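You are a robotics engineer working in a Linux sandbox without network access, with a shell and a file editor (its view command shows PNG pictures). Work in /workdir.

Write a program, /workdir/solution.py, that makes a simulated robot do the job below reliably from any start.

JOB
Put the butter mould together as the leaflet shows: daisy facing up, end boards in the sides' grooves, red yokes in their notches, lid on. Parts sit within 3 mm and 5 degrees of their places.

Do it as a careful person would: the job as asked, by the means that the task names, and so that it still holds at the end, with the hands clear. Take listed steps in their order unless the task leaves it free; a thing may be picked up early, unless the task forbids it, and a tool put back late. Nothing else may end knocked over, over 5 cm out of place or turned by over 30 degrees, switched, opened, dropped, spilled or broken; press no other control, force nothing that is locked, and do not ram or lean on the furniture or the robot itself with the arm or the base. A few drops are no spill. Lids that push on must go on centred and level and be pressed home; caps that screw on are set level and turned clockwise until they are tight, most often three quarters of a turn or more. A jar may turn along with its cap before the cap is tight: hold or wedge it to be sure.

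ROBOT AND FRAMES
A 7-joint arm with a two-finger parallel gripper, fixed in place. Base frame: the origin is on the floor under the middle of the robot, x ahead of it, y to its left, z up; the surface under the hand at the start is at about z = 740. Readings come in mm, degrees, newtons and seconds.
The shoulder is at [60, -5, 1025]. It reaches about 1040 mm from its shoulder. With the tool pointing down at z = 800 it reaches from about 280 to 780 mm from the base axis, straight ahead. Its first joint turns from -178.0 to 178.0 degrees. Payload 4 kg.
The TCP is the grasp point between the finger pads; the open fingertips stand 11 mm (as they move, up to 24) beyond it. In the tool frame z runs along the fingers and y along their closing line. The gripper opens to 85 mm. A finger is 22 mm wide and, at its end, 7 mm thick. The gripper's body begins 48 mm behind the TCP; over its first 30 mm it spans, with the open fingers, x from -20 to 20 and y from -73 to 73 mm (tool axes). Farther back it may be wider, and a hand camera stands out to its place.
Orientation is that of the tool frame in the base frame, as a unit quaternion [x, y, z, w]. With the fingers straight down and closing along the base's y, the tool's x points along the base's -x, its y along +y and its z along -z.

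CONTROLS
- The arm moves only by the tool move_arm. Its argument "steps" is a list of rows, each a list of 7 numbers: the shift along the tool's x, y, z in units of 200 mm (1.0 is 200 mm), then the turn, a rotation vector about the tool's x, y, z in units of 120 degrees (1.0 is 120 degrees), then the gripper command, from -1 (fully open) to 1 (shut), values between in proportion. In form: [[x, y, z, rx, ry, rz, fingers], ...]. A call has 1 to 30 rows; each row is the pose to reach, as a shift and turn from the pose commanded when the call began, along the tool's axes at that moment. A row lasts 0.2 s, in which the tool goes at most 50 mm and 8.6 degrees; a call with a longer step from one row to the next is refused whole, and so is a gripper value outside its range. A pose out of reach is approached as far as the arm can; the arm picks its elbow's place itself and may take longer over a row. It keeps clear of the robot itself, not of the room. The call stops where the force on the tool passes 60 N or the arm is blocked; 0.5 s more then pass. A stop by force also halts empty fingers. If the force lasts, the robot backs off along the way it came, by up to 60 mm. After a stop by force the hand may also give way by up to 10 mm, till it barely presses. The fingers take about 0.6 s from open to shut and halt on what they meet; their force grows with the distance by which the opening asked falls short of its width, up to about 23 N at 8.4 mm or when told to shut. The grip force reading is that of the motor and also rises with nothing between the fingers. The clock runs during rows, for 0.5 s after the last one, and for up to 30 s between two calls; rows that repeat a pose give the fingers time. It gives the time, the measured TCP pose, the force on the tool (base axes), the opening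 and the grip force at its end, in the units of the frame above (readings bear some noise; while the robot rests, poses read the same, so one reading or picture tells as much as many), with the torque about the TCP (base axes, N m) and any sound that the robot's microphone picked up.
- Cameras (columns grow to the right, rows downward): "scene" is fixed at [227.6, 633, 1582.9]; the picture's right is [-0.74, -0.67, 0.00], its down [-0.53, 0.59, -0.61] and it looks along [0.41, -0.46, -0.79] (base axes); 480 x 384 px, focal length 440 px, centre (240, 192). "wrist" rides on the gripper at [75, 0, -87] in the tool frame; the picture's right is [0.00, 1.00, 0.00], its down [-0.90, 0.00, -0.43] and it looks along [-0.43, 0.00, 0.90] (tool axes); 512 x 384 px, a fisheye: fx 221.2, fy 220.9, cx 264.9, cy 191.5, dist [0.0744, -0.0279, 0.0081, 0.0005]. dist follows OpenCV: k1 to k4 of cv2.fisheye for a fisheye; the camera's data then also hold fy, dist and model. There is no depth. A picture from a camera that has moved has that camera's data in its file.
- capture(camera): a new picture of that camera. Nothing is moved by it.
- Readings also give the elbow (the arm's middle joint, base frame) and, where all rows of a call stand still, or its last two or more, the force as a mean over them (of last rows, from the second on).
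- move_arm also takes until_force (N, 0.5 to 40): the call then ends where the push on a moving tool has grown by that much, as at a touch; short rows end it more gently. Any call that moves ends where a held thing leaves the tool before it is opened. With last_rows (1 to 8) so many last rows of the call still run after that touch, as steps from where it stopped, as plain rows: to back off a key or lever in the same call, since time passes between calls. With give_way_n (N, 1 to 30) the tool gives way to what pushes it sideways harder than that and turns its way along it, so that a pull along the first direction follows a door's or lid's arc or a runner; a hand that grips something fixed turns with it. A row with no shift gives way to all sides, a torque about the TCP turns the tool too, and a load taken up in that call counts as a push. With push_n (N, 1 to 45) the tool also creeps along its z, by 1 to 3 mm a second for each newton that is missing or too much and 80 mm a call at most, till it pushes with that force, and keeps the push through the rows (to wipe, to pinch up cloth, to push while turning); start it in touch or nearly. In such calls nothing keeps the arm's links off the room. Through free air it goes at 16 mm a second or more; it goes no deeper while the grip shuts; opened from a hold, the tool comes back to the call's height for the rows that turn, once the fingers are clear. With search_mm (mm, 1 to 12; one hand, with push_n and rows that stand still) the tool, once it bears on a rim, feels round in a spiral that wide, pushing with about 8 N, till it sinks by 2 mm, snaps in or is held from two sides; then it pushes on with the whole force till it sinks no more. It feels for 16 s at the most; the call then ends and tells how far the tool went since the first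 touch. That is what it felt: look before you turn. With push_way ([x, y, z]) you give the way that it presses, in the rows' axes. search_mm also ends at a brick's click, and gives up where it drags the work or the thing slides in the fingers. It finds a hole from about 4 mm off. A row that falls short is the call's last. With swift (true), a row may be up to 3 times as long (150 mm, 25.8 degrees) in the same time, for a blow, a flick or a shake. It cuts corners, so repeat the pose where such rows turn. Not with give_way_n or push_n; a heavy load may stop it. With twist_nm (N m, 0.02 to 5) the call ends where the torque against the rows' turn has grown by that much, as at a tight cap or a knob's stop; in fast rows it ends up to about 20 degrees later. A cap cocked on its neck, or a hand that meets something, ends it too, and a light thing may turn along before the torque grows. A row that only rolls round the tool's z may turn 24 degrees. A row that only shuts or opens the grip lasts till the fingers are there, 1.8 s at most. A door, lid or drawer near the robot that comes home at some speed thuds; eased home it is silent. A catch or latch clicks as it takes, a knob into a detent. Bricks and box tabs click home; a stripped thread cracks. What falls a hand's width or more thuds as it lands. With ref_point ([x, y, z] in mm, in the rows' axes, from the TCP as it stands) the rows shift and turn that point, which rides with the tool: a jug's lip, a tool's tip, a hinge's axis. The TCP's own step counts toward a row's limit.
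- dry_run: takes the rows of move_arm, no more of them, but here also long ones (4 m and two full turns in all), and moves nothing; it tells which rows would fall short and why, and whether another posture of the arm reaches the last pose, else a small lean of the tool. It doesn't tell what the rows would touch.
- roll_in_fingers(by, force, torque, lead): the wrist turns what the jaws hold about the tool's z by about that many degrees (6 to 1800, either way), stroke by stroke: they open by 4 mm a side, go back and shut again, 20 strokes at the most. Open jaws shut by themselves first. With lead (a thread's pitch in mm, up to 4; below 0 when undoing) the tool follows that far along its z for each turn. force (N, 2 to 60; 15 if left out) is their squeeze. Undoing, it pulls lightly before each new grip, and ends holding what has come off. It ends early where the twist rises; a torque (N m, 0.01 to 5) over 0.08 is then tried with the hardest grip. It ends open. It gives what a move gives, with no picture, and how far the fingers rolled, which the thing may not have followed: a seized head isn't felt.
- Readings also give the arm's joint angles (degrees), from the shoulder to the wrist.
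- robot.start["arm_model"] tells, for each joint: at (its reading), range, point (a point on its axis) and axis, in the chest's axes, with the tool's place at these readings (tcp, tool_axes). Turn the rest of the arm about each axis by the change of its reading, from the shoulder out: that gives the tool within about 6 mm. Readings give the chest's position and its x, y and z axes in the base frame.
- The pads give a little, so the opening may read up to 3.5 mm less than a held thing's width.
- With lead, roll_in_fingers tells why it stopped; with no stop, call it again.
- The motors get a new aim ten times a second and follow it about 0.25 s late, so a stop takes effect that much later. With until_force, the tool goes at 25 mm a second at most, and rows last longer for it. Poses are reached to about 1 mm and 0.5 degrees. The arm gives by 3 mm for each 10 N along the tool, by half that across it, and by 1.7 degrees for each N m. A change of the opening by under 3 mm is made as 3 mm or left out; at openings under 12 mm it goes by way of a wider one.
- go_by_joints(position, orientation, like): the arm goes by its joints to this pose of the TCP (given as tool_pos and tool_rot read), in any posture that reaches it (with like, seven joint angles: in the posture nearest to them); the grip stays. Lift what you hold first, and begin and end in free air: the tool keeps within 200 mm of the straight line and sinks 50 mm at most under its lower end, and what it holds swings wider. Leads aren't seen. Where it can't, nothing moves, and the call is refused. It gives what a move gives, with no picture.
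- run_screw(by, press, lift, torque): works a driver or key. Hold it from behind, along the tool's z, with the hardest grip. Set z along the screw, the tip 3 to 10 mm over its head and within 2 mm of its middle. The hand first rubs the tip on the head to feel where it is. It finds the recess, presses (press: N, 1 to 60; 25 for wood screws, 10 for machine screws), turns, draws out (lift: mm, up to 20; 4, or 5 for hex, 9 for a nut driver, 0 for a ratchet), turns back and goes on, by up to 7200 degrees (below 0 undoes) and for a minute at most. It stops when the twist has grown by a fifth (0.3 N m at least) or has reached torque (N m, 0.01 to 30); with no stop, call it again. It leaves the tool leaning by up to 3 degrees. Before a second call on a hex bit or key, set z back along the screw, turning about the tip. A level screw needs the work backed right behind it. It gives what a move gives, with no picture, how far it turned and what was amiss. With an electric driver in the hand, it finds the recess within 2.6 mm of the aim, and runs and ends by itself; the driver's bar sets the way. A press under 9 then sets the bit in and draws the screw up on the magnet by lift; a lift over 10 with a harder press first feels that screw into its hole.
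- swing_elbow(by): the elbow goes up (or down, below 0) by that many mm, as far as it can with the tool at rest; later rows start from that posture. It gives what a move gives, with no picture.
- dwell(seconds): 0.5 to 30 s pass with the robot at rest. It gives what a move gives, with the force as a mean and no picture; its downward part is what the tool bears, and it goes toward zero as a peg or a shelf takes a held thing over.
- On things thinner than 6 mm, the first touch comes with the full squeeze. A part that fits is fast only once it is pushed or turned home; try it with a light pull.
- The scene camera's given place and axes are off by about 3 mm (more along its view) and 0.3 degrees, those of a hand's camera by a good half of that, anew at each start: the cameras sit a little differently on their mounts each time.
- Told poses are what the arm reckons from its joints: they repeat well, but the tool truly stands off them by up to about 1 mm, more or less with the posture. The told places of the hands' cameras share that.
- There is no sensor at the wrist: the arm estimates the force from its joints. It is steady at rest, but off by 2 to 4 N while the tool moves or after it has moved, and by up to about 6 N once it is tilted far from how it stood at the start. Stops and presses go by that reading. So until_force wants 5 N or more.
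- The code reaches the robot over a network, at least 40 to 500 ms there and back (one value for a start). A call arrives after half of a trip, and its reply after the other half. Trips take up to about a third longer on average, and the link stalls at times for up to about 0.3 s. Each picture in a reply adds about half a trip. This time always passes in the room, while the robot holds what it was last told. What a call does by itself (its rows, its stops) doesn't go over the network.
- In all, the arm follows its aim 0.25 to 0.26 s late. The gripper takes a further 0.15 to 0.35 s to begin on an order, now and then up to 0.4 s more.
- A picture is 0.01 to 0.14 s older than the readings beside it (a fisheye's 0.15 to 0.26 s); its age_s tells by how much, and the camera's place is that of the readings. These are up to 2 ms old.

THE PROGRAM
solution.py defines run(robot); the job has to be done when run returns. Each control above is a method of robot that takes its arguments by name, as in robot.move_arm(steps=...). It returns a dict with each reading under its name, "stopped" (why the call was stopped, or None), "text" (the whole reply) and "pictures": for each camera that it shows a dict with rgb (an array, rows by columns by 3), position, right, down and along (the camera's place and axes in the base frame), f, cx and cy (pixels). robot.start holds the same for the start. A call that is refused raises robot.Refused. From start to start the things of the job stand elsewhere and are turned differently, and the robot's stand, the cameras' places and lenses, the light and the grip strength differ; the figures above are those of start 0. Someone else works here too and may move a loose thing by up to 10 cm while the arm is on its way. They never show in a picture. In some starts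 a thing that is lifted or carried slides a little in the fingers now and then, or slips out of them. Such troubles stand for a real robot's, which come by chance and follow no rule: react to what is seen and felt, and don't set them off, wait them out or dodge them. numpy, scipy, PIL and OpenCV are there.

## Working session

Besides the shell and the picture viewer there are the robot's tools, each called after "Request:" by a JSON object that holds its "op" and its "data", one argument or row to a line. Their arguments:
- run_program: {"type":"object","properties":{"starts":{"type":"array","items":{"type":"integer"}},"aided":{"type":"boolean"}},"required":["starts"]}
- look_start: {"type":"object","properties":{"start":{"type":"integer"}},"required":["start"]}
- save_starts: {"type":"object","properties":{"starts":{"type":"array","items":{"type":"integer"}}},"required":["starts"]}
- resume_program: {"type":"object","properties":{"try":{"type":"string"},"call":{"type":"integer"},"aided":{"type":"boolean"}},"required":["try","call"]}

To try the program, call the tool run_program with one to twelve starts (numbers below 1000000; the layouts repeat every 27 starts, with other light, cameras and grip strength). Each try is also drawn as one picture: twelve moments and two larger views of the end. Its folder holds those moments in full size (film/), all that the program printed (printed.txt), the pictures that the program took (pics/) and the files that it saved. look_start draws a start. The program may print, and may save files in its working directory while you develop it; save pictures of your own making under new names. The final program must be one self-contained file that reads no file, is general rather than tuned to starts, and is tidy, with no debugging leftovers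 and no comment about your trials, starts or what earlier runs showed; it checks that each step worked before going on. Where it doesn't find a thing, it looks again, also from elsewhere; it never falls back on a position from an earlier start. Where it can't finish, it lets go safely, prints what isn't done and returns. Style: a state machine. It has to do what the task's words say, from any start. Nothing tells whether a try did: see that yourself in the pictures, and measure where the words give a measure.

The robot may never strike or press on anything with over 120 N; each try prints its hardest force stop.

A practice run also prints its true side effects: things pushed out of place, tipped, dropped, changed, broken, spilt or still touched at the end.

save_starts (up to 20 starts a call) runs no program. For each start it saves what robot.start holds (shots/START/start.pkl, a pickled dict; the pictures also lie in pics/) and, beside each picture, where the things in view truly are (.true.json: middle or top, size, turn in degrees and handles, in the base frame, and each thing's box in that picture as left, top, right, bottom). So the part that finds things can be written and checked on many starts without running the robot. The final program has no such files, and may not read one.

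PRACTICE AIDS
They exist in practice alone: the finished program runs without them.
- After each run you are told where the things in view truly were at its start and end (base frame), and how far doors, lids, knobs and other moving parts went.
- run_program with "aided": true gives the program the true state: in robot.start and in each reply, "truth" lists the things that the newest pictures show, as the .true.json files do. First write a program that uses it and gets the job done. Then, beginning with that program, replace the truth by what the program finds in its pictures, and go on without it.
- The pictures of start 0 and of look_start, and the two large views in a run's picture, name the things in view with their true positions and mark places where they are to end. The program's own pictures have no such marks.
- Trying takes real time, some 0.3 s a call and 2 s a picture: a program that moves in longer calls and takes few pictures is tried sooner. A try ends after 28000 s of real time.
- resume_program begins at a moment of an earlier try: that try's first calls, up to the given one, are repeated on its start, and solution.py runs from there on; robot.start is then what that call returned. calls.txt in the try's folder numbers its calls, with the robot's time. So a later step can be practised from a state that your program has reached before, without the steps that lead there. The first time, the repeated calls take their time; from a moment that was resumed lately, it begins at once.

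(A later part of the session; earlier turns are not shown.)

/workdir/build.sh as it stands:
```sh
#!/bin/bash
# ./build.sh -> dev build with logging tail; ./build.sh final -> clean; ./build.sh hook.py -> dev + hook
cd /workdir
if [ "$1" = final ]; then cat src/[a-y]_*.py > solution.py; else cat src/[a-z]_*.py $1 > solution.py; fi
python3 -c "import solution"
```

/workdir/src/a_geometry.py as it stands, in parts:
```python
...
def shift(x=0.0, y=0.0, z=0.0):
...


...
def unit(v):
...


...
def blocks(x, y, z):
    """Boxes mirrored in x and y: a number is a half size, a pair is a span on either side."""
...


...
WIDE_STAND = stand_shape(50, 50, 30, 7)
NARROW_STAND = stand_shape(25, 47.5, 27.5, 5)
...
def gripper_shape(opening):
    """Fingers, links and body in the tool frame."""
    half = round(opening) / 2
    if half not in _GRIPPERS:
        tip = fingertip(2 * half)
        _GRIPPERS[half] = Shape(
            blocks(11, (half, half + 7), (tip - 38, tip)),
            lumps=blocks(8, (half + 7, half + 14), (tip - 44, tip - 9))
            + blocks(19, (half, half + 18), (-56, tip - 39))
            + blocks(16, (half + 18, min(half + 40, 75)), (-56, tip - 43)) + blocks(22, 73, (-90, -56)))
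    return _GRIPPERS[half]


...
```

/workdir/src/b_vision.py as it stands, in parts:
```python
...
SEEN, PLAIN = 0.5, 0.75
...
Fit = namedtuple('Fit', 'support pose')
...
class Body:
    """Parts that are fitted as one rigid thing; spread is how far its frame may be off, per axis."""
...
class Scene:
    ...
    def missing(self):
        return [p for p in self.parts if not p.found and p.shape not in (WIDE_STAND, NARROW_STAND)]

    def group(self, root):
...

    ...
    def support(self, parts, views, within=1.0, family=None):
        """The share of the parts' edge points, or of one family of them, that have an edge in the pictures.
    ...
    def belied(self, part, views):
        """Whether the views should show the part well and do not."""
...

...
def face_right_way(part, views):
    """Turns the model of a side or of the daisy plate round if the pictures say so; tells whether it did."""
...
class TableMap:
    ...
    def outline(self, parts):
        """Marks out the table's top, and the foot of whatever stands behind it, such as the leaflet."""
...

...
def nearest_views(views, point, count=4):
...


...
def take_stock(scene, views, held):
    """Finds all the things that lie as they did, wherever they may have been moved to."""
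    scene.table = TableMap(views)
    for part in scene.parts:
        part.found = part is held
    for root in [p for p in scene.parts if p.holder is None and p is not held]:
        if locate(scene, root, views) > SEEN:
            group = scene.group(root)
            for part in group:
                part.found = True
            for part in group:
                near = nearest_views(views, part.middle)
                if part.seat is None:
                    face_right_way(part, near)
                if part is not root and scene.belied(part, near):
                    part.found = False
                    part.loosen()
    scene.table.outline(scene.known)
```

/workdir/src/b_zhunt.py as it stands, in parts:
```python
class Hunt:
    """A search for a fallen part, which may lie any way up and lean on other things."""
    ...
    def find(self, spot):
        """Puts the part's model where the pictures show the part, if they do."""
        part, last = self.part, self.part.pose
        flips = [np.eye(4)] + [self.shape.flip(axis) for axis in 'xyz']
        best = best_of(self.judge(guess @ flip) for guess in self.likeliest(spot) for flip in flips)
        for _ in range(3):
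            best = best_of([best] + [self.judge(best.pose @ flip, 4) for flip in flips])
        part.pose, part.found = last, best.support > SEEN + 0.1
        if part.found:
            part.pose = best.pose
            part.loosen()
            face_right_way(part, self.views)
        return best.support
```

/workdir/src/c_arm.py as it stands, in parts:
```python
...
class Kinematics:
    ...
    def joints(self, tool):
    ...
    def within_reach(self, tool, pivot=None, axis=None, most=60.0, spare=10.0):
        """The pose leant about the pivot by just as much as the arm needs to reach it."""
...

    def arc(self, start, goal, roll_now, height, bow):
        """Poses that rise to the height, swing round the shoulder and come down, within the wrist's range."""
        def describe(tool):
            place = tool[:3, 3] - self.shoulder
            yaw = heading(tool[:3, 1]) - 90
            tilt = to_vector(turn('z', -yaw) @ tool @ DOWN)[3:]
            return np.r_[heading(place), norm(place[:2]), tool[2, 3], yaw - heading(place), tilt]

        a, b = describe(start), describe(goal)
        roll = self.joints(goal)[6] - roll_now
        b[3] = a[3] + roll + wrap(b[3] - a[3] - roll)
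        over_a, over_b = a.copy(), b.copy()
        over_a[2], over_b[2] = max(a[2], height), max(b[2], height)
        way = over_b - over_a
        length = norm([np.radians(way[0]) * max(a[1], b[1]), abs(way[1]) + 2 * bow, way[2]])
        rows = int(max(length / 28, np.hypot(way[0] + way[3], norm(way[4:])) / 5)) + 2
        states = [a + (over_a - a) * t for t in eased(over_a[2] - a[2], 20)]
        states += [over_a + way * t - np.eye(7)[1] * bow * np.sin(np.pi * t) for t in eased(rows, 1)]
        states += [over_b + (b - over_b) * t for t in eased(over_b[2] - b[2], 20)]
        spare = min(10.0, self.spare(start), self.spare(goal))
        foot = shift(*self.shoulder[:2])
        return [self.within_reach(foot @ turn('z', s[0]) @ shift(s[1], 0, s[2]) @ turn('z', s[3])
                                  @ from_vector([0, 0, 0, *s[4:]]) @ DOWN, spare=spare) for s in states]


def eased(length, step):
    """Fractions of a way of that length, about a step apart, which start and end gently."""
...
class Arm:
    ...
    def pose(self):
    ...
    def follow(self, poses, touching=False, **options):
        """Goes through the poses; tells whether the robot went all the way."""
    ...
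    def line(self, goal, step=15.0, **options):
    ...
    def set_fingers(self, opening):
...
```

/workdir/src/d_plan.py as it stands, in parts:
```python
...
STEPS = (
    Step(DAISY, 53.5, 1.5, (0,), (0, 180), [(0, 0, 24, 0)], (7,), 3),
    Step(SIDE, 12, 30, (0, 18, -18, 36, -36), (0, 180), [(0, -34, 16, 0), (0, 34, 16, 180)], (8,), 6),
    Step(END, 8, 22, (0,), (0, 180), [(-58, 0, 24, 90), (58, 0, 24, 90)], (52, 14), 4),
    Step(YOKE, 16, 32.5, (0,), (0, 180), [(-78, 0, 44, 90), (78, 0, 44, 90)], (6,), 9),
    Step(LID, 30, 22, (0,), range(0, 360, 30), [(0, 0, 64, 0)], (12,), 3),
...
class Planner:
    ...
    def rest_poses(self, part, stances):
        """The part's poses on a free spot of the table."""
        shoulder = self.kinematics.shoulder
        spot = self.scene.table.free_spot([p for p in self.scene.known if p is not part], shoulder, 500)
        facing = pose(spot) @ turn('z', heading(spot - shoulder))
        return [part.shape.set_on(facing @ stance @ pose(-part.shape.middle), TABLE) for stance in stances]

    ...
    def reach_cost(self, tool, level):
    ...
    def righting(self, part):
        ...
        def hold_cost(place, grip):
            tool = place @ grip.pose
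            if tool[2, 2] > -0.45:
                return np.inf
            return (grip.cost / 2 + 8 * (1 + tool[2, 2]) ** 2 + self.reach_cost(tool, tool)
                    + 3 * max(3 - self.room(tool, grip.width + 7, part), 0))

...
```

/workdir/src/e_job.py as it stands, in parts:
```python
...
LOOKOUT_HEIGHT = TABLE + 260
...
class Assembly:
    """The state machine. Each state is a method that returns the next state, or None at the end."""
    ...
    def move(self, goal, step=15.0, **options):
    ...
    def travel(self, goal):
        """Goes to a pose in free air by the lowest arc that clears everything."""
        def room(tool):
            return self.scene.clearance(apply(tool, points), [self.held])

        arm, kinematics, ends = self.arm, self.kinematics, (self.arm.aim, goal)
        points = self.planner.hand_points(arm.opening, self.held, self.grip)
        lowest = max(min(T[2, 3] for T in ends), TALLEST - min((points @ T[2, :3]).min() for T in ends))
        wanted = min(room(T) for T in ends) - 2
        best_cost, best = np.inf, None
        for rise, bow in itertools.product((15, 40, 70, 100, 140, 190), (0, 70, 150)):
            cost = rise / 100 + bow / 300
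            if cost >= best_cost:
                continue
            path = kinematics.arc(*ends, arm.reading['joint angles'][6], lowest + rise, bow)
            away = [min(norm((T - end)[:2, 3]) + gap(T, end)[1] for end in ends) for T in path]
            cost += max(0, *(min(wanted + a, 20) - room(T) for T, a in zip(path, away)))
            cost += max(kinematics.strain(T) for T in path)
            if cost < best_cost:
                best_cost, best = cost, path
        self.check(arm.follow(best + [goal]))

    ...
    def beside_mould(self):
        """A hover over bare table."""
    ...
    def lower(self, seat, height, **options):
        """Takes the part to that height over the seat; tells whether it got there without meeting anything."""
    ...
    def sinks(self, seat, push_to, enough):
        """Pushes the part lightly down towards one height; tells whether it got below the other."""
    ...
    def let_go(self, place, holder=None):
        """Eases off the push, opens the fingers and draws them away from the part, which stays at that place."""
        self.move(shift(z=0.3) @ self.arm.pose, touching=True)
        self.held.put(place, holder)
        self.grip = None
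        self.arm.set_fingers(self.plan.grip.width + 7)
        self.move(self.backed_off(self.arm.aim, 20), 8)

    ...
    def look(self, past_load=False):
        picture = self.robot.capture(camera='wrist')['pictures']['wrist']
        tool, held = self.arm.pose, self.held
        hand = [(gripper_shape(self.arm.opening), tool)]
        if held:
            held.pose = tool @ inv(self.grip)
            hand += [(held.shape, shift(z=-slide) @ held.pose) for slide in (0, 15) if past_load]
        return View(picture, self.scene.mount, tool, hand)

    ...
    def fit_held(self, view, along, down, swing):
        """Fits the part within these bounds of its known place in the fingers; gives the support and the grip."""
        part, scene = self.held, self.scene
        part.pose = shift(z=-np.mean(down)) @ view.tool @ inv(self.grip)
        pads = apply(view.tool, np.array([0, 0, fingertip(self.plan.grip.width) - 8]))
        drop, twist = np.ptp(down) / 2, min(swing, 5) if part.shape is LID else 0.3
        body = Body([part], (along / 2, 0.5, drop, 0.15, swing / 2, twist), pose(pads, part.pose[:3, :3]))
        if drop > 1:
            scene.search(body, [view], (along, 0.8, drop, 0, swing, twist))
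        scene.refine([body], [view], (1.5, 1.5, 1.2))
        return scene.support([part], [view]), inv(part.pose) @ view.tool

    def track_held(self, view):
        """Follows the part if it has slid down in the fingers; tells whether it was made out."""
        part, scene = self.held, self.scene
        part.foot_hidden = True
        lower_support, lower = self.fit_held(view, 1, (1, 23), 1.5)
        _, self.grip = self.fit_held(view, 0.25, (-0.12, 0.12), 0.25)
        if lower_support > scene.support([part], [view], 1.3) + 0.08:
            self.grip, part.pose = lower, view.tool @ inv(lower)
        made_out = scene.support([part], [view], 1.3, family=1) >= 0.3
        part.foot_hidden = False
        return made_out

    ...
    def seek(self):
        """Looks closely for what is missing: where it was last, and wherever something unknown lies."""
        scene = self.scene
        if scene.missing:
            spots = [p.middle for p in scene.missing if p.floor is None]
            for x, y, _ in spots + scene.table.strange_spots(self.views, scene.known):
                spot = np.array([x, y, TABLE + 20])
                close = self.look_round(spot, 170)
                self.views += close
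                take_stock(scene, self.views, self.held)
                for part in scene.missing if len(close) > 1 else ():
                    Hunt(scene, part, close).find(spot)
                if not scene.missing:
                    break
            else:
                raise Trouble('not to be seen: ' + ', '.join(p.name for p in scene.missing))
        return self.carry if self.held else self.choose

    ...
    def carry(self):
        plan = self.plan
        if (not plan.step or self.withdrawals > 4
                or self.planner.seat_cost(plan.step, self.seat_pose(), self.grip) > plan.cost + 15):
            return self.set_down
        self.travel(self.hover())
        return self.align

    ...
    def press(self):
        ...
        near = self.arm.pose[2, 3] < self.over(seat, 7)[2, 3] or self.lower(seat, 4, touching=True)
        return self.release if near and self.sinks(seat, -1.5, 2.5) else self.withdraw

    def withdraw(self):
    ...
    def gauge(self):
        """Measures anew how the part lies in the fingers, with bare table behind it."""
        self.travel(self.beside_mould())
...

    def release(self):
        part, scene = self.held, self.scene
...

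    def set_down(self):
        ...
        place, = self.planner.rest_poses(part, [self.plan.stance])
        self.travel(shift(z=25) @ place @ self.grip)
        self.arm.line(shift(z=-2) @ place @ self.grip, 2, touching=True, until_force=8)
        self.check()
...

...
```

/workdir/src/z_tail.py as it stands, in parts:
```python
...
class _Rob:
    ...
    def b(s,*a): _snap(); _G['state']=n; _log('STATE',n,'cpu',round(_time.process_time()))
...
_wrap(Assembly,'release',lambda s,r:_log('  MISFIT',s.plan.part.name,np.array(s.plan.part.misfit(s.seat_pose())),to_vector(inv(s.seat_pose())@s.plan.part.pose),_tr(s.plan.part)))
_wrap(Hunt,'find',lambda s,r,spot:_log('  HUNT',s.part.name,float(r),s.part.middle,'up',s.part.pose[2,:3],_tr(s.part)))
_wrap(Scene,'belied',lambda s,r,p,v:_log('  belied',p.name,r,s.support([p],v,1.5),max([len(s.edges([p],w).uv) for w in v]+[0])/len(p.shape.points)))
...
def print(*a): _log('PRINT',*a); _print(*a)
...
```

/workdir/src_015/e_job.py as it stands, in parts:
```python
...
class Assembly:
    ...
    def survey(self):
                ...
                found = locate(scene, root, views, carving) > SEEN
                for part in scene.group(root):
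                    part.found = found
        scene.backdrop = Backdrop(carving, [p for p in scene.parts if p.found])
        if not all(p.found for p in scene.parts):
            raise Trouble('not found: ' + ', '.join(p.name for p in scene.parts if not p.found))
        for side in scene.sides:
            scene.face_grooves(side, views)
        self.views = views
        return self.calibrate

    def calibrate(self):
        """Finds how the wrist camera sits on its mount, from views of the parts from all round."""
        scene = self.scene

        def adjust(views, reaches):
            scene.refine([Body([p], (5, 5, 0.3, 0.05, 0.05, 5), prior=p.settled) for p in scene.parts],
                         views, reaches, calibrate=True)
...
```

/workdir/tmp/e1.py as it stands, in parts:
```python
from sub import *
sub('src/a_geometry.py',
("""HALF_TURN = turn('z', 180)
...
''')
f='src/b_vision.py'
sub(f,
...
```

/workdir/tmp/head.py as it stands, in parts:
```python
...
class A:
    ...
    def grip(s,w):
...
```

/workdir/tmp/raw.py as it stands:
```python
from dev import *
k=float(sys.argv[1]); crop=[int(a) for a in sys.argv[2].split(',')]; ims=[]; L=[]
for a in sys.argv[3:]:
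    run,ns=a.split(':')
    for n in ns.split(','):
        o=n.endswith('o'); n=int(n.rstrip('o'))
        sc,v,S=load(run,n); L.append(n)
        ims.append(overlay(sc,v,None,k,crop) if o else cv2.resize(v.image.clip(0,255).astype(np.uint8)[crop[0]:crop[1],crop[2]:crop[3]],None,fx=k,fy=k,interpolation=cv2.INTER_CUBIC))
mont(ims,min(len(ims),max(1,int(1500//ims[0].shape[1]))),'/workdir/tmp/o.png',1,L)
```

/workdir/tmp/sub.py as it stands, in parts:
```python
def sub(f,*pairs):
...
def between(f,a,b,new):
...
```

View /workdir/tmp/o.png

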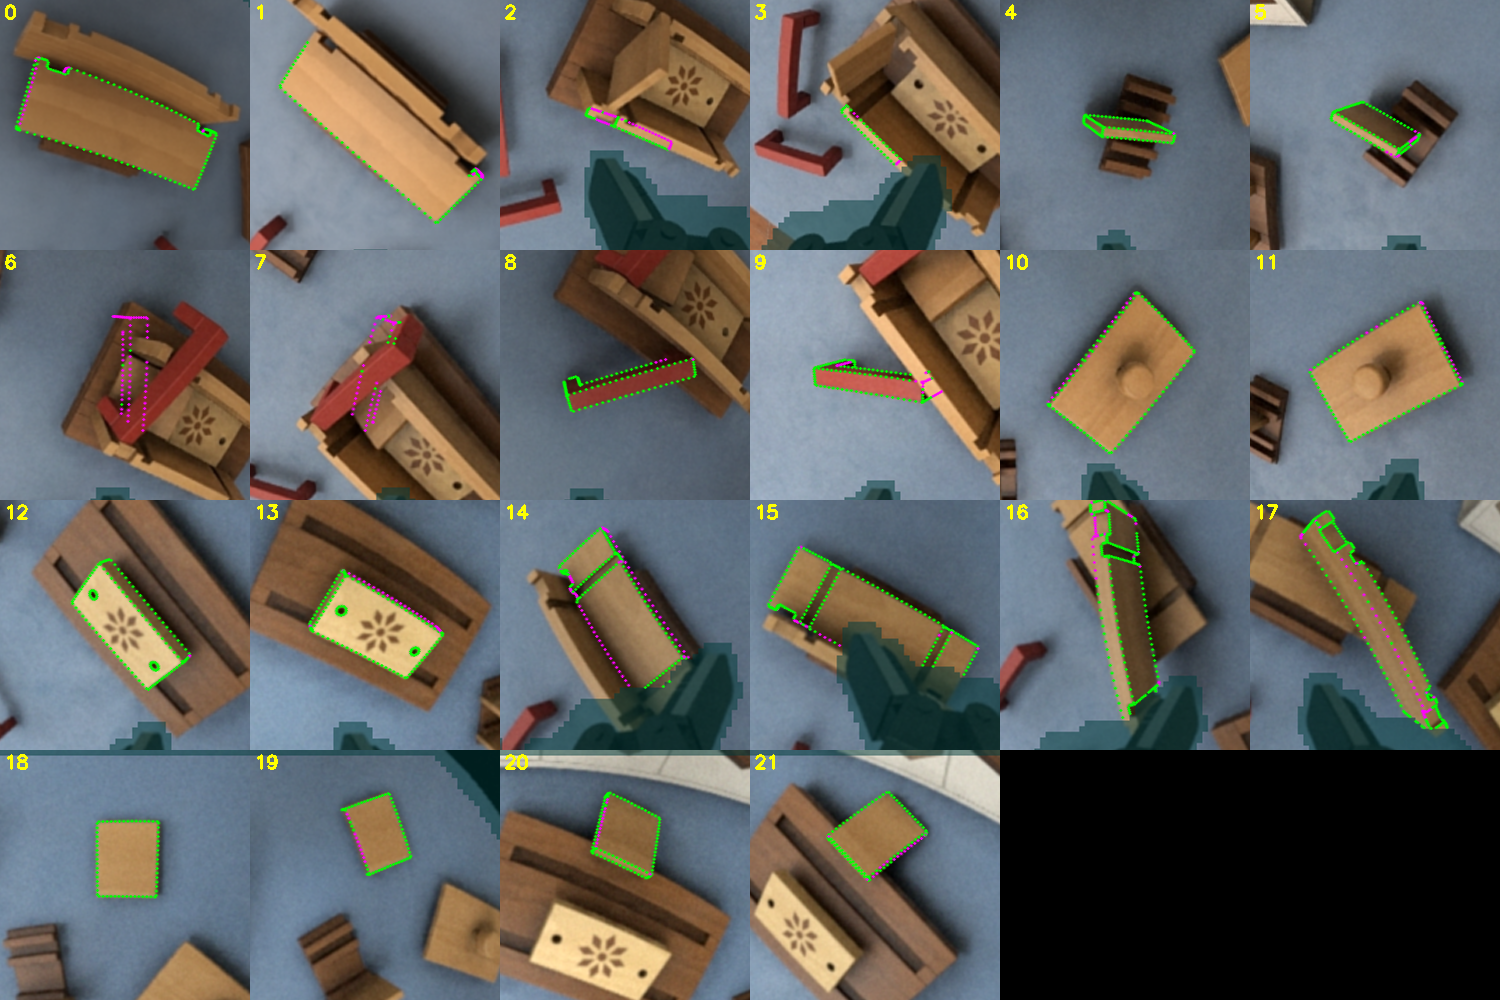

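```bash
cd /workdir/tmp; python3 raw.py 2 60,330,185,345 019_start22:182o,185o,197o,209o && echo ok
```

```text
ok
```

View /workdir/tmp/o.png

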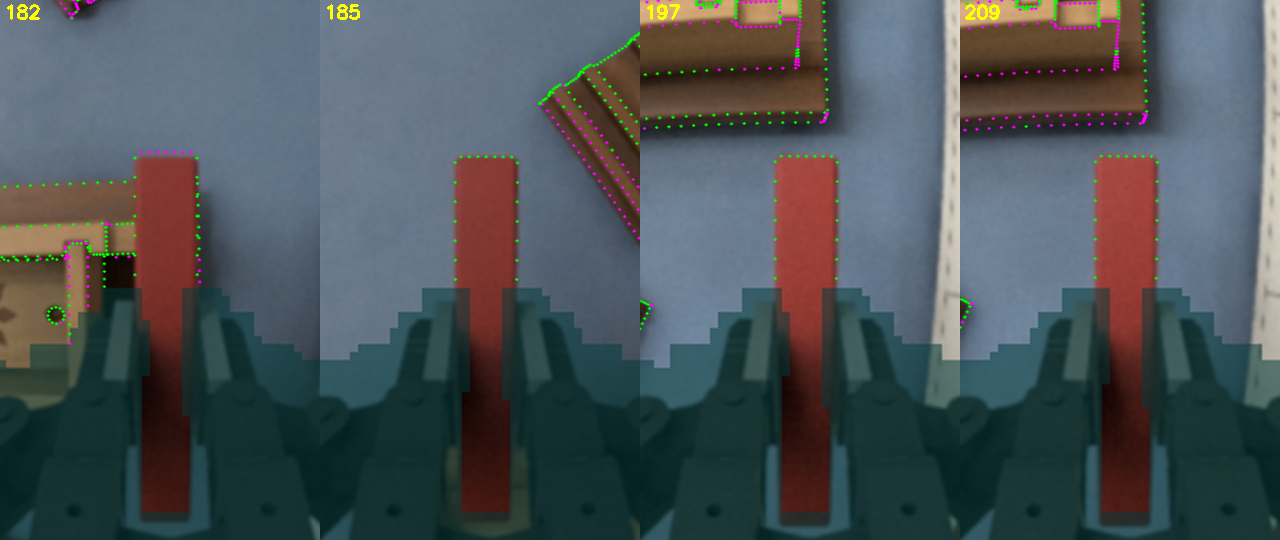

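```bash
cd /workdir/tmp; python3 - <<'E'
from sub import *
sub('src/a_geometry.py',("blocks(22, 73, (-90, -56))","blocks(20, 73, (-90, -57))"))
sub('src/e_job.py',("self.withdrawals > 4","self.withdrawals > 2"),
('''        return self.release if near and self.sinks(seat, -1.5, 2.5) else self.withdraw
''','''        home = near and self.sinks(seat, -1.5, max(2.5, 0.3 * self.plan.step.gates[-1]))
        return self.release if home else self.withdraw
'''))
E
cat > ../hook_drop.py <<'E'
def HOOK(j):
    rng=np.random.default_rng(int(j.robot.start['pictures']['wrist']['rgb'].sum())+SEED)
    todo=list(rng.choice([0,1,1,1,2,2,2,3,3,3,4],2,replace=False))
    def carry():
        part=j.plan.part; k=[s.shape for s in STEPS].index(part.shape)
        last=sum(p.shape is part.shape and p.seat is None for p in j.scene.parts)==1
        if not j.plan.step or k not in todo or not (last or rng.random()<.5): return Assembly.carry(j)
        todo.remove(k); follow=j.arm.follow
        def cut(path,**o):
            del j.arm.follow
            f=rng.uniform(0.1,0.9); follow(path[:max(1,int(f*len(path)))]); print('DROP',part.name,round(f,2))
            j.arm.set_fingers(j.plan.grip.width+12); j.arm.line(j.kinematics.within_reach(shift(z=25)@j.arm.aim)); j.arm.set_fingers(0); return False
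        j.arm.follow=cut
        return Assembly.carry(j)
    j.carry=carry
SEED=0
E
cd ..; ./build.sh hook_drop.py
```

```text
(no output)
```

Request:
{"op": "run_program", "data": {
  "starts": [0,1,2,3],
  "aided": true
}}

```text
start 0: the program ran to its end; ended at 3755 s after 1087 calls; force stops 0; side effects: none; picture: runs/020_start0/film.png
truly, at the start (base frame, mm): mould base middle [676.0, 174.0, 756.0], turned -180.0 degrees; daisy plate middle [409.0, 216.0, 747.0], turned -127.0 degrees; grooved side middle [657.0, 442.0, 776.0], turned -81.0 degrees; end board middle [710.0, 46.0, 771.0], turned -125.0 degrees; locking yoke middle [557.0, 411.0, 761.0], turned 85.0 degrees; grooved side middle [716.0, 452.0, 776.0], turned -81.0 degrees; end board middle [755.0, 14.0, 771.0], turned -125.0 degrees; locking yoke middle [398.0, 346.0, 761.0], turned 57.0 degrees; mould lid middle [446.0, -46.0, 764.0], turned 143.0 degrees; narrow drying stand middle [733.0, 30.0, 748.0], turned -125.0 degrees
truly, at the end (base frame, mm): mould base middle [676.0, 174.0, 756.0], turned -180.0 degrees; grooved side middle [676.0, 141.0, 786.0], turned 0.0 degrees; locking yoke middle [754.0, 175.0, 805.0], turned 90.0 degrees; grooved side middle [676.0, 209.0, 786.0], turned -180.0 degrees; end board middle [618.0, 175.0, 790.0], turned -90.0 degrees; locking yoke middle [598.0, 174.0, 805.0], turned -90.0 degrees; mould lid middle [675.0, 176.0, 828.0], turned -180.0 degrees; narrow drying stand middle [733.0, 30.0, 748.0], turned -125.0 degrees
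pick: the daisy plate is not where it was
DROP side 0.8
carry: the side has slipped out of the fingers
pick: the arm stopped short (None)
DROP lid 0.88
carry: the lid has slipped out of the fingers
seek: not to be seen: side, side, daisy plate, end board, end board
seek: not to be seen: side, side, daisy plate, end board
seek: not to be seen: side, side, daisy plate, end board, end board
seek: not to be seen: side, side, daisy plate, end board
seek: not to be seen: side, side, daisy plate, end board, end board
seek: not to be seen: side, side, daisy plate, end board
seek: not to be seen: side, side, daisy plate, end board
seek: not to be seen: side, side, daisy plate, end board
seek: not to be seen: side, side, daisy plate, end board, end board
seek: not to be seen: side, side, daisy plate, end board, end board
seek: not to be seen: side, side, daisy plate, end board, end board
seek: not to be seen: side, side, daisy plate, end board
Not in place: daisy plate, side, side, end board, end board, lid

start 1: the program ran to its end; ended at 827 s after 406 calls; force stops 0; side effects: none; picture: runs/020_start1/film.png
truly, at the start (base frame, mm): mould base middle [429.0, 203.0, 756.0], turned -44.0 degrees; daisy plate middle [438.0, -18.0, 747.0], turned 61.0 degrees; grooved side middle [635.0, 395.0, 776.0], turned -69.0 degrees; end board middle [669.0, 18.0, 771.0], turned -57.0 degrees; locking yoke middle [453.0, 401.0, 761.0], turned -111.0 degrees; grooved side middle [691.0, 416.0, 776.0], turned -69.0 degrees; end board middle [715.0, 48.0, 771.0], turned -57.0 degrees; locking yoke middle [558.0, 444.0, 761.0], turned -94.0 degrees; mould lid middle [678.0, -167.0, 764.0], turned 173.0 degrees; narrow drying stand middle [692.0, 33.0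, 748.0], turned -57.0 degrees
truly, at the end (base frame, mm): mould base middle [429.0, 203.0, 756.0], turned -44.0 degrees; grooved side middle [407.0, 179.0, 786.0], turned -44.0 degrees; locking yoke middle [487.0, 149.0, 805.0], turned -134.0 degrees; grooved side middle [454.0, 228.0, 786.0], turned 136.0 degrees; end board middle [472.0, 163.0, 790.0], turned 46.0 degrees; locking yoke middle [374.0, 257.0, 805.0], turned -134.0 degrees; mould lid middle [432.0, 203.0, 828.0], turned -44.0 degrees; narrow drying stand middle [692.0, 33.0, 748.0], turned -57.0 degrees
DROP yoke 0.6
carry: the yoke has slipped out of the fingers
pick: the arm stopped short (None)
DROP yoke 0.65
carry: the yoke has slipped out of the fingers
The butter mould is assembled.

start 2: the program ran to its end; ended at 1106 s after 496 calls; force stops 0; side effects: none; picture: runs/020_start2/film.png
truly, at the start (base frame, mm): mould base middle [586.0, 168.0, 756.0], turned -156.0 degrees; daisy plate middle [500.0, -14.0, 747.0], turned -170.0 degrees; grooved side middle [630.0, 409.0, 776.0], turned -96.0 degrees; end board middle [632.0, -24.0, 771.0], turned -72.0 degrees; locking yoke middle [513.0, 312.0, 761.0], turned 159.0 degrees; grooved side middle [690.0, 402.0, 776.0], turned -96.0 degrees; end board middle [684.0, -7.0, 771.0], turned -72.0 degrees; locking yoke middle [358.0, 304.0, 761.0], turned -123.0 degrees; mould lid middle [780.0, -309.0, 764.0], turned 157.0 degrees; narrow drying stand middle [658.0, -16.0, 748.0], turned -72.0 degrees
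truly, at the end (base frame, mm): mould base middle [586.0, 168.0, 756.0], turned -156.0 degrees; grooved side middle [599.0, 138.0, 786.0], turned 24.0 degrees; end board middle [532.0, 146.0, 789.0], turned 114.0 degrees; locking yoke middle [514.0, 138.0, 805.0], turned 114.0 degrees; grooved side middle [572.0, 200.0, 786.0], turned -157.0 degrees; locking yoke middle [657.0, 199.0, 805.0], turned -66.0 degrees; mould lid middle [586.0, 169.0, 828.0], turned -157.0 degrees; narrow drying stand middle [658.0, -16.0, 748.0], turned -72.0 degrees
DROP side 0.47
carry: the side has slipped out of the fingers
DROP side 0.28
carry: the side has slipped out of the fingers
set_down: the side does not stand where it was put
set_down: the side does not stand where it was put
carry: the lid has slipped out of the fingers
The butter mould is assembled.

start 3: the program ran to its end; ended at 714 s after 374 calls; force stops 0; side effects: none; picture: runs/020_start3/film.png
truly, at the start (base frame, mm): mould base middle [535.0, 98.0, 756.0], turned -92.0 degrees; daisy plate middle [726.0, 225.0, 747.0], turned -37.0 degrees; grooved side middle [624.0, 515.0, 776.0], turned -107.0 degrees; end board middle [681.0, -41.0, 771.0], turned -65.0 degrees; locking yoke middle [557.0, 321.0, 761.0], turned -15.0 degrees; grooved side middle [682.0, 498.0, 776.0], turned -107.0 degrees; end board middle [730.0, -18.0, 771.0], turned -65.0 degrees; locking yoke middle [440.0, 395.0, 761.0], turned 167.0 degrees; mould lid middle [645.0, -178.0, 764.0], turned 102.0 degrees; wide drying stand middle [653.0, 506.0, 748.0], turned -107.0 degrees
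truly, at the end (base frame, mm): mould base middle [535.0, 98.0, 756.0], turned -92.0 degrees; grooved side middle [570.0, 97.0, 786.0], turned 88.0 degrees; locking yoke middle [539.0, 176.0, 805.0], turned -2.0 degrees; grooved side middle [502.0, 100.0, 786.0], turned -92.0 degrees; end board middle [533.0, 41.0, 789.0], turned -2.0 degrees; locking yoke middle [533.0, 21.0, 805.0], turned 178.0 degrees; mould lid middle [536.0, 99.0, 828.0], turned 88.0 degrees; narrow drying stand middle [705.0, -29.0, 748.0], turned -65.0 degrees
DROP end board 0.63
carry: the end board has slipped out of the fingers
DROP yoke 0.75
carry: the yoke has slipped out of the fingers
seek: not to be seen: yoke
The butter mould is assembled.
```

```bash
cd /workdir; ./ev
```

```text
020_start0 "pick: the daisy plate is not where it was"@32 "DROP side 0.8"@83 "carry: the side has slipped out of the fingers"@86 HUNT side 0.79 [717.1 sideTIP:c14@118 set_down@126 sideTIP:c7@133 set_down@141 side:c5@168 "pick: the arm stopped short (None)"@170 side:c5@194 yoke:miss2.5@294 "DROP lid 0.88"@347 "carry: the lid has slipped out of the fingers"@350 belied daisy plate True belied end board True belied end board True belied side True 0.35 HUNT side -2.21 [676.2 HUNT lid 0.72 [675. HUNT daisy plate 0.25 HUNT end board 0.17 HUNT end board 0.38 HUNT side -2.48 [676.2 HUNT daisy plate -3.04 HUNT end board 0.16 HUNT end board -3.14 HUNT side -0.23 [676.5 HUNT daisy plate 0.42 HUNT end board 0.5 HUNT end board 0.5 belied side True 0.33 HUNT side -3.74 [676. HUNT side -3.73 [676.5 HUNT daisy plate -1.04 HUNT end board -3.75 HUNT end board -3.52 "seek: not to be seen: side, side, daisy plate, end  worst 1.1
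020_start1 withdraw@61 side:slid2.7@66 side:c5@76 "DROP yoke 0.6"@186 "carry: the yoke has slipped out of the fingers"@189 HUNT yoke 0.91 [501.7 yokeTIP:c14@221 set_down@228 yokeTIP:c8@235 "pick: the arm stopped short (None)"@237 yokeTIP:c8@261 set_down@268 "DROP yoke 0.65"@283 "carry: the yoke has slipped out of the fingers"@286 HUNT yoke 0.88 [527.5 yokeTIP:c18@318 set_down@325 yokeTIP:c10@332 set_down@340 "OK"@406 worst 1.2
020_start2 "DROP side 0.47"@75 "carry: the side has slipped out of the fingers"@78 HUNT side 0.91 [662.1 "DROP side 0.28"@119 "carry: the side has slipped out of the fingers"@122 HUNT side 0.95 [597.1 sideTIP:c22@155 set_down@162 sideTIP:c15@169 set_down@176 "set_down: the side does not stand where it was put"@183 HUNT side 0.92 [511. sideTIP:c15@216 set_down@224 "set_down: the side does not stand where it was put"@231 HUNT side 0.96 [508.1 sideTIP:c15@263 set_down@271 sideTIP:c8@278 set_down@286 end:slid5.8@348 yokeP:slid5.3@408 "carry: the lid has slipped out of the fingers"@443 HUNT lid 0.91 [734.2 "OK"@496 worst 1.1
020_start3 side:slid5.0@59 "DROP end board 0.63"@121 "carry: the end board has slipped out of the fingers"@124 HUNT end board 0.92 endTIP:c15@156 set_down@164 endTIP:c11@170 set_down@177 yokeP:slid4.9@215 "DROP yoke 0.75"@249 "carry: the yoke has slipped out of the fingers"@252 HUNT yoke 0.44 [545.6 "seek: not to be seen: yoke"@284 HUNT yoke 0.81 [565.3 yokeP:slid-4.3@327 yokeP:slid0.9@330 "OK"@374 worst 0.8
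```

```bash
cd /workdir; ./lg 020_start0 168 171 1 | grep -v -E 'STATE|rest' | cut -c1-175; ./lg 020_start1 233 238 1 | grep -v -E 'STATE|rest'| cut -c1-175; grep PLAN runs/020_start2/log.txt | grep TIP | sed 's/  */ /g' | cut -c1-200; ./lg 020_start2 170 184 1 | grep -v STATE | cut -c1-150
```

```text
168 MISFIT side [0.1 0.1] [-0.1 0. 0.1 0. 0. 0. ] ERR [ 0.5 -0.3 0.6] tilt 0 est 0.2
168 PLAN side [715.9 451.9 776.6] (0, 34, 16, 180) cost 5.07 lean 40 x 5 open 28.73 roll 0.37 0.0 j7 86 -127
169 . move 1 371.6 [676.0, 140.4, 859.4] F [-1.1, -0.1, -0.7] w 28.4 q [168 -66 114 59 57 83 -40] 
170 . move 26 376.0 [722.3, 366.9, 862.2] F [-0.6, -1.3, -0.1] w 28.4 q [175 -83 90 48 62 69 45] 
170 PRINT pick: the arm stopped short (None)
171 . move 3 377.2 [722.6, 366.5, 862.6] F [-1.7, -0.9, 0.6] w 28.4 q [175 -83 90 48 62 69 45] 
233 . move 1 458.4 [478.2, -277.0, 804.6] F [-1.7, -1.8, -2.1] w 23.2 q [-8 65 -4 78 53 84 32] 
234 . move 6 460.3 [495.8, -250.0, 823.4] F [-1.2, -2.9, -2.7] w 23.2 q [-5 64 -5 74 51 88 33] 
235 PLAN yoke TIP [ 473.1 -283.9 794.5] up [ 1. 0. -0.] -> [0. 0. 1.] [ 462.1 -287.5 794. ] cost 8.11 w 15.9 d 16.5 tilts [60. 30.] [-48. 85. -34.] [-55. 37. 126.]
236 . move 1 464.0 [495.6, -250.2, 823.4] F [-1.1, -2.8, -2.9] w 32.0 q [-5 64 -5 74 51 88 33] 
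237 . move 30 470.5 [349.3, -208.2, 930.2] F [1.9, 0.5, 1.8] w 32.0 q [-33 57 1 64 3 118 4] 
237 PRINT pick: the arm stopped short (None)
238 . move 3 471.8 [349.4, -208.1, 929.9] F [1.8, 0.5, 1.9] w 32.0 q [-33 57 1 64 3 118 4] 
155 PLAN side TIP [597.1 357.3 757.8] up [-0. 0.9 -0.4] -> [0. 1. 0.] [ 527.5 -177.5 760.3] cost 22.48 w 60.0 d 9.0 tilts [22.7 0. ] [32. 32. 19.] [-0. 39. 60.]
169 PLAN side TIP [ 526.6 -178.4 746.3] up [0. 1. 0.] -> [1. 0. 0.] [ 524.7 -160.4 845. ] cost 14.71 w 60.0 d 12.0 tilts [29.9 60. ] [-59. 35. 131.] [74. 64. 23.]
216 PLAN side TIP [ 511. -109. 746.6] up [-0. -1. -0.] -> [-1. 0. 0.] [ 524.8 -161.1 851.6] cost 14.87 w 60.0 d 13.5 tilts [44.9 45. ] [-29. 82. -30.] [ 65. 51. -140.]
263 PLAN side TIP [508.1 -72.5 746.1] up [ 0. 1. -0.] -> [1. 0. 0.] [ 524.8 -161.1 851.6] cost 14.87 w 60.0 d 13.5 tilts [44.9 45. ] [-33. 77. -29.] [ 65. 51. -140.]
278 PLAN side TIP [ 527. -178. 835.2] up [ 1. -0. -0.] -> [0. 0. 1.] [ 516.9 -205.5 800. ] cost 8.21 w 12.0 d 30.0 tilts [45.1 45. ] [-109. 37. -23.] [-42. 71. 141.]
170 . move 1 399.3 [527.6, -177.5, 791.0] F [-0.1, -0.2, -2.6] w 76.0 q [-27 44 -9 94 9 43 53] 
171 . move 14 402.8 [505.7, -195.2, 792.9] F [-1.0, 1.0, -2.3] w 76.0 q [-65 49 -35 107 -9 25 89] 
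172 rest side 1 0.97 [ 545.1 -201.7 746.3] -140.72
173 . move 3 404.5 [510.9, -190.2, 779.4] F [0.5, 0.5, -1.5] w 76.0 q [-64 50 -34 108 -9 22 89] 
174 . move 5 406.2 [518.7, -185.4, 763.7] F [-0.5, 0.5, -1.4] w 76.0 q [-62 52 -34 107 -9 20 88] 
175 . move 1 408.0 [518.6, -185.5, 764.0] F [-0.8, 1.1, -1.3] w 60.0 q [-62 52 -34 107 -9 20 88] 
176 . move 5 409.7 [518.1, -184.8, 783.8] F [0.8, 2.3, -3.2] w 60.0 q [-62 50 -34 107 -9 22 88] 
177 . move 30 416.4 [524.8, -160.2, 925.8] F [-0.9, -1.8, 2.1] w 60.0 q [ 8 40 -8 108 72 71 34] 
178 . move 5 418.1 [524.7, -160.5, 870.0] F [-1.0, -1.7, 0.7] w 60.0 q [ 9 47 -6 109 75 69 25] 
179 . move 15 422.1 [524.5, -160.9, 845.8] F [0.5, -3.1, 3.3] w 60.0 q [ 10 50 -6 109 77 68 22] stopped in row 15: the force on the tool changed by as
180 . move 2 423.2 [524.5, -160.8, 845.8] F [0.3, -3.1, 3.4] w 60.0 q [ 10 50 -6 109 77 68 22] 
181 . move 1 424.5 [524.5, -160.8, 845.8] F [0.3, -2.8, 3.2] w 67.3 q [ 10 50 -6 109 77 68 22] 
182 . move 6 426.4 [520.4, -133.4, 861.7] F [-0.8, -1.9, -1.0] w 67.3 q [ 12 49 -7 108 73 70 24] 
183 rest side 1 0.22 [ 556.8 -177.3 834.8] -31.33
183 PRINT set_down: the side does not stand where it was put
184 . move 3 428.1 [520.3, -133.6, 861.5] F [-0.8, -1.9, -1.2] w 67.3 q [ 12 49 -7 108 73 70 24] 
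```

```bash
cd /workdir; ./lg 020_start0 125 156 1 | grep -E ' move (1[0-9]|[23][0-9]) ' | cut -c1-110; cat > hook_x.py <<'E'
def HOOK(j):
    def tr(tag):
        r=j.robot.capture(camera='wrist'); t=min([t for t in r['truth'] if 'side' in t['name']]or[dict(centre=[0,0,0],tilt=0)],key=lambda t:norm(t['centre']-j.arm.pose[:3,3]))
        print(tag,t['centre'],t['tilt'],j.arm.pose[:3,3],j.arm.opening,j.arm.reading['wrist_force'],round(np.degrees(np.arccos(-j.arm.pose[2,2])),1))
    def begin():
        a=j.arm; a.fingers=1.0; tr('held')
        a.set_fingers(58); tr('58'); a.set_fingers(61.5); tr('61.5'); a.set_fingers(67); tr('67')
        a.line(a.aim@shift(z=-10),4); tr('back 10'); a.line(a.aim@shift(z=-22),8); tr('back')
    j.begin=begin
E
./build.sh hook_x.py
```

```text
127 . move 30 279.2 [545.8, -193.6, 932.2] F [2.4, 2.1, -1.3] w 60.0 q [ 1 32 11 92 26 55 85] 
128 . move 14 282.8 [475.5, -253.2, 876.0] F [1.7, 0.6, 1.2] w 60.0 q [ 7 31 24 130 112 23 21] 
129 . move 15 286.4 [475.9, -253.3, 852.3] F [-0.2, 1.6, 6.0] w 60.0 q [ 3 35 19 131 118 27 12] 
135 . move 30 304.5 [417.6, -300.6, 1065.8] F [-2.0, -0.3, 3.2] w 28.4 q [ 80 -29 147 100 133 -72 119] 
136 . move 11 307.2 [418.0, -301.3, 877.7] F [-2.2, -0.1, 1.5] w 28.4 q [ 82 -52 148 109 134 -50 140] 
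142 . move 30 322.0 [417.8, -240.1, 987.6] F [3.0, -0.7, -0.9] w 11.9 q [ 98 -17 106 122 61 50 86] 
143 . move 25 327.7 [456.4, -240.6, 987.5] F [-0.2, -0.4, 0.1] w 11.9 q [124 -15 147 106 23 47 -42] 
144 . move 25 333.3 [483.4, -251.9, 822.9] F [0.1, -0.5, 1.0] w 11.9 q [ 143 -43 148 108 71 55 -133] 
145 . move 15 336.8 [483.1, -251.3, 798.5] F [-0.1, 1.1, 6.1] w 11.9 q [ 142 -47 146 109 76 56 -138] 
151 . move 11 345.9 [482.9, -267.5, 845.0] F [-0.8, 0.7, 0.3] w 28.4 q [115 -49 126 93 44 61 -94] 
```

Request:
{"op": "resume_program", "data": {
  "try": "020_start2",
  "call": 180,
  "aided": true
}}

```text
start 2: the program ran to its end; ended at 433 s after 11 calls; force stops 0; side effects: none; picture: runs/021_start2/film.png
truly, at the start (base frame, mm): mould base middle [586.0, 168.0, 756.0], turned -156.0 degrees; daisy plate middle [500.0, -14.0, 747.0], turned -170.0 degrees; grooved side middle [630.0, 409.0, 776.0], turned -96.0 degrees; end board middle [632.0, -24.0, 771.0], turned -72.0 degrees; locking yoke middle [513.0, 312.0, 761.0], turned 159.0 degrees; grooved side middle [690.0, 402.0, 776.0], turned -96.0 degrees; end board middle [684.0, -7.0, 771.0], turned -72.0 degrees; locking yoke middle [358.0, 304.0, 761.0], turned -123.0 degrees; mould lid middle [780.0, -309.0, 764.0], turned 157.0 degrees; narrow drying stand middle [658.0, -16.0, 748.0], turned -72.0 degrees
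truly, at the end (base frame, mm): mould base middle [586.0, 168.0, 756.0], turned -156.0 degrees; daisy plate middle [586.0, 169.0, 771.0], turned -156.0 degrees; grooved side middle [599.0, 137.0, 786.0], turned 23.0 degrees; end board middle [632.0, -24.0, 771.0], turned -72.0 degrees; locking yoke middle [510.0, 313.0, 761.0], turned 159.0 degrees; grooved side middle [529.0, -187.0, 835.0], turned 99.0 degrees; end board middle [684.0, -7.0, 771.0], turned -72.0 degrees; locking yoke middle [358.0, 304.0, 761.0], turned -123.0 degrees; mould lid middle [780.0, -309.0, 764.0], turned 157.0 degrees; narrow drying stand middle [658.0, -16.0, 748.0], turned -72.0 degrees
held [528.0, -182.0, 835.0] 90 [ 524.4 -160.9  845.9] 60.0 [0.3, -3.1, 3.4] 60.0
58 [528.0, -182.0, 835.0] 90 [ 524.4 -160.9  845.8] 60.0 [0.3, -2.7, 3.3] 60.0
61.5 [528.0, -185.0, 835.0] 90 [ 524.4 -160.9  845.8] 61.2 [0.4, -2.8, 3.2] 60.0
67 [529.0, -188.0, 835.0] 90 [ 524.4 -160.9  845.8] 67.3 [0.3, -2.8, 3.2] 60.0
back 10 [529.0, -187.0, 835.0] 90 [ 523.2 -152.2  851.2] 67.3 [-0.1, -4.2, -0.1] 59.9
back [529.0, -187.0, 835.0] 90 [ 520.4 -133.6  861.6] 67.3 [-1.6, -2.9, 1.1] 59.9
```

```bash
cd /workdir/tmp; python3 - <<'E'
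from sub import *
sub('src/c_arm.py',('''    def arc(self, start, goal, roll_now, height, bow):
        """Poses that rise to the height, swing round the shoulder and come down, within the wrist's range."""
''','''    def arc(self, start, goal, roll_now, height, bow=0.0, plumb=False):
        """Poses that rise to the height, swing round the shoulder and come down, within the wrist's range.

        Half way, the tool comes nearer to the shoulder by bow, and with plumb it points straight down.
        """
'''),
('''        rows = int(max(length / 28, np.hypot(way[0] + way[3], norm(way[4:])) / 5)) + 2
''','''        tilting = 2 * (norm(a[4:]) + norm(b[4:])) if plumb else norm(way[4:])
        rows = int(max(length / 28, np.hypot(way[0] + way[3], tilting) / 5)) + 2
'''),
('''        states += [over_a + way * t - np.eye(7)[1] * bow * np.sin(np.pi * t) for t in eased(rows, 1)]
''','''        for t in eased(rows, 1):
            state = over_a + way * t
            states.append(state - np.sin(np.pi * t) * np.r_[0, bow, 0, 0, plumb * state[4:]])
'''))
sub('src/d_plan.py',("shoulder, 500)","shoulder, 550)"),
('''            return (grip.cost / 2 + 8 * (1 + tool[2, 2]) ** 2 + self.reach_cost(tool, tool)
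''','''            straight_wrist = max(45 - self.kinematics.joints(tool)[5], 0) / 15
            return (grip.cost / 2 + 8 * (1 + tool[2, 2]) ** 2 + straight_wrist ** 2 + self.reach_cost(tool, tool)
'''))
f='src/e_job.py'
sub(f,('''        for rise, bow in itertools.product((15, 40, 70, 100, 140, 190), (0, 70, 150)):
            cost = rise / 100 + bow / 300
''','''        for rise, plumb, bow in itertools.product((15, 40, 70, 100, 140, 190), (False, True), (0, 70, 150)):
            cost = rise / 100 + 1.5 * plumb + bow / 300
'''),("lowest + rise, bow)","lowest + rise, bow, plumb)"),
('''        self.arm.set_fingers(self.plan.grip.width + 7)
        self.move(self.backed''','''        if holder is None:
            self.arm.set_fingers(self.arm.opening + 1.5)
        self.arm.set_fingers(self.plan.grip.width + 7)
        self.move(self.backed'''),
('''        """Fits the part within these bounds of its known place in the fingers; gives the support and the grip."""''',
'''        """Fits the part within these bounds of its known place in the fingers."""'''),
('''        body = Body([part], (along / 2, 0.5, drop, 0.15, swing / 2, twist), pose(pads, part.pose[:3, :3]))
''','''        closing = view.tool[:3, 1]
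        level = unit(np.cross(closing, [0, 0, 1]))
        frame = pose(pads, np.c_[level, closing, np.cross(level, closing)])
        body = Body([part], (along / 2, 0.5, drop, 0.15, swing / 2, twist), frame)
'''),
('''        return scene.support([part], [view]), inv(part.pose) @ view.tool
''','''        return Fit(scene.support([part], [view]), part.pose)

    def measure_grip(self):
        """Measures anew how the part lies in the fingers; tells whether it was made out."""
        view = self.look()
        fits = [self.fit_held(view, *span) for span in ((1, (-4, 22), 1.5), (5, (-4, 12), 10), (15, (-10, 22), 45))]
        fit = fits[np.argmax([fit.support - 0.06 * i for i, fit in enumerate(fits)])]
        if fit.support > SEEN:
            self.grip = inv(fit.pose) @ view.tool
        return fit.support > SEEN
'''),
('''        lower_support, lower = self.fit_held(view, 1, (1, 23), 1.5)
        _, self.grip = self.fit_held(view, 0.25, (-0.12, 0.12), 0.25)
        if lower_support > scene.support([part], [view], 1.3) + 0.08:
            self.grip, part.pose = lower, view.tool @ inv(lower)
''','''        lower = self.fit_held(view, 1, (1, 23), 1.5)
        self.fit_held(view, 0.25, (-0.12, 0.12), 0.25)
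        if lower.support > scene.support([part], [view], 1.3) + 0.08:
            part.pose = lower.pose
        self.grip = inv(part.pose) @ view.tool
'''),
('''        self.travel(shift(z=25) @ place @ self.grip)
''','''        self.travel(shift(z=30) @ place @ self.grip)
        self.measure_grip()
        self.move(shift(z=15) @ place @ self.grip, 5)
'''),
('''                for part in scene.missing if len(close) > 1 else ():
                    Hunt(scene, part, close).find(spot)
''','''                while len(close) > 1 and any(Hunt(scene, part, close).find(spot) for part in scene.missing):
                    check_held_in_place(scene, self.views)
'''),
('''arm.reading['joint angles'][6],
                                  LOOKOUT_HEIGHT, 0))''','''arm.reading['joint angles'][6], LOOKOUT_HEIGHT))'''))
between(f,'''        """Measures anew how the part lies in the fingers, with bare table behind it."""''','    def release','''        """Measures the grip anew, with bare table behind the part."""
        self.travel(self.beside_mould())
        return self.carry if self.measure_grip() else self.set_down

''')
sub(f,("check_held_in_place","check_contents"))
f='src/b_vision.py'
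between(f,'''            group = scene.group(root)
            for part in group:
                part.found = True
''',None,'''            for part in scene.group(root):
                part.found = True
                if part.seat is None:
                    face_right_way(part, nearest_views(views, part.middle))
    check_contents(scene, views)
    scene.table.outline(scene.known)


def check_contents(scene, views):
    """Checks one by one the parts that should sit in the stands and in the mould."""
    for part in scene.parts:
        if part.holder:
            part.found = part.holder.found and not scene.belied(part, nearest_views(views, part.middle))


''')
sub(f,('''        return [p for p in self.parts if not p.found and p.shape not in (WIDE_STAND, NARROW_STAND)]
''','''        """The job's parts that are not accounted for; first those known to be loose, which may hide the others."""
        parts = [p for p in self.parts if not p.found and p.shape not in (WIDE_STAND, NARROW_STAND)]
        return sorted(parts, key=lambda p: p.holder is not None)
'''))
sub('src/b_zhunt.py',("        return best.support\n","        self.best = best.support\n        return part.found\n"))
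sub('src/z_tail.py',("s.part.name,float(r),s.part.middle","s.part.name,float(s.best),s.part.middle"))
E
cd ..; ./lg 020_start3 280 330 | grep -E 'HUNT|PLAN|held|rest yoke' | tail -12 | cut -c1-140; cd tmp; python3 raw.py 1.2 30,270,110,410 020_start3:278,280,282,284
```

```text
284 rest yoke 1 -1.28 [536.4 214.4 871.2] -6.73
284 HUNT yoke 0.44 [545.6 220.8 892.1] up [ 0. -0. 1.] ERR [-17.9 -18.4 131.1] tilt 0 est 0.4
309 rest yoke 1 -1.41 [554.9 227.9 871. ] -2.38
317 rest yoke 1 -1.23 [536.4 210.7 871.1] -0.95
317 HUNT yoke 0.81 [565.3 237.3 761.8] up [-0. -0. 1.] ERR [ 0.8 -0.1 0.8] tilt 0 est 0.8
317 PLAN yoke [565.3 237.3 761.8] (-91, 0, 50, 90) cost 1.41 lean 16 x 3 open 23.0 roll 0.0 0.0 j7 -64 -41
321 rest yoke 1 1.0 [565.1 237.5 740.7] 167.11
327 held True [ 1. -0.3 -4.3 0. 0.1 -0.1] ERR [ 0.8 -0.3 5.7] tilt 1 est 0.2
330 held True [-0.3 0.1 0.9 -0. -0. 0.1] ERR [ 0. 0.2 -0.1] tilt 1 est 0.1
```

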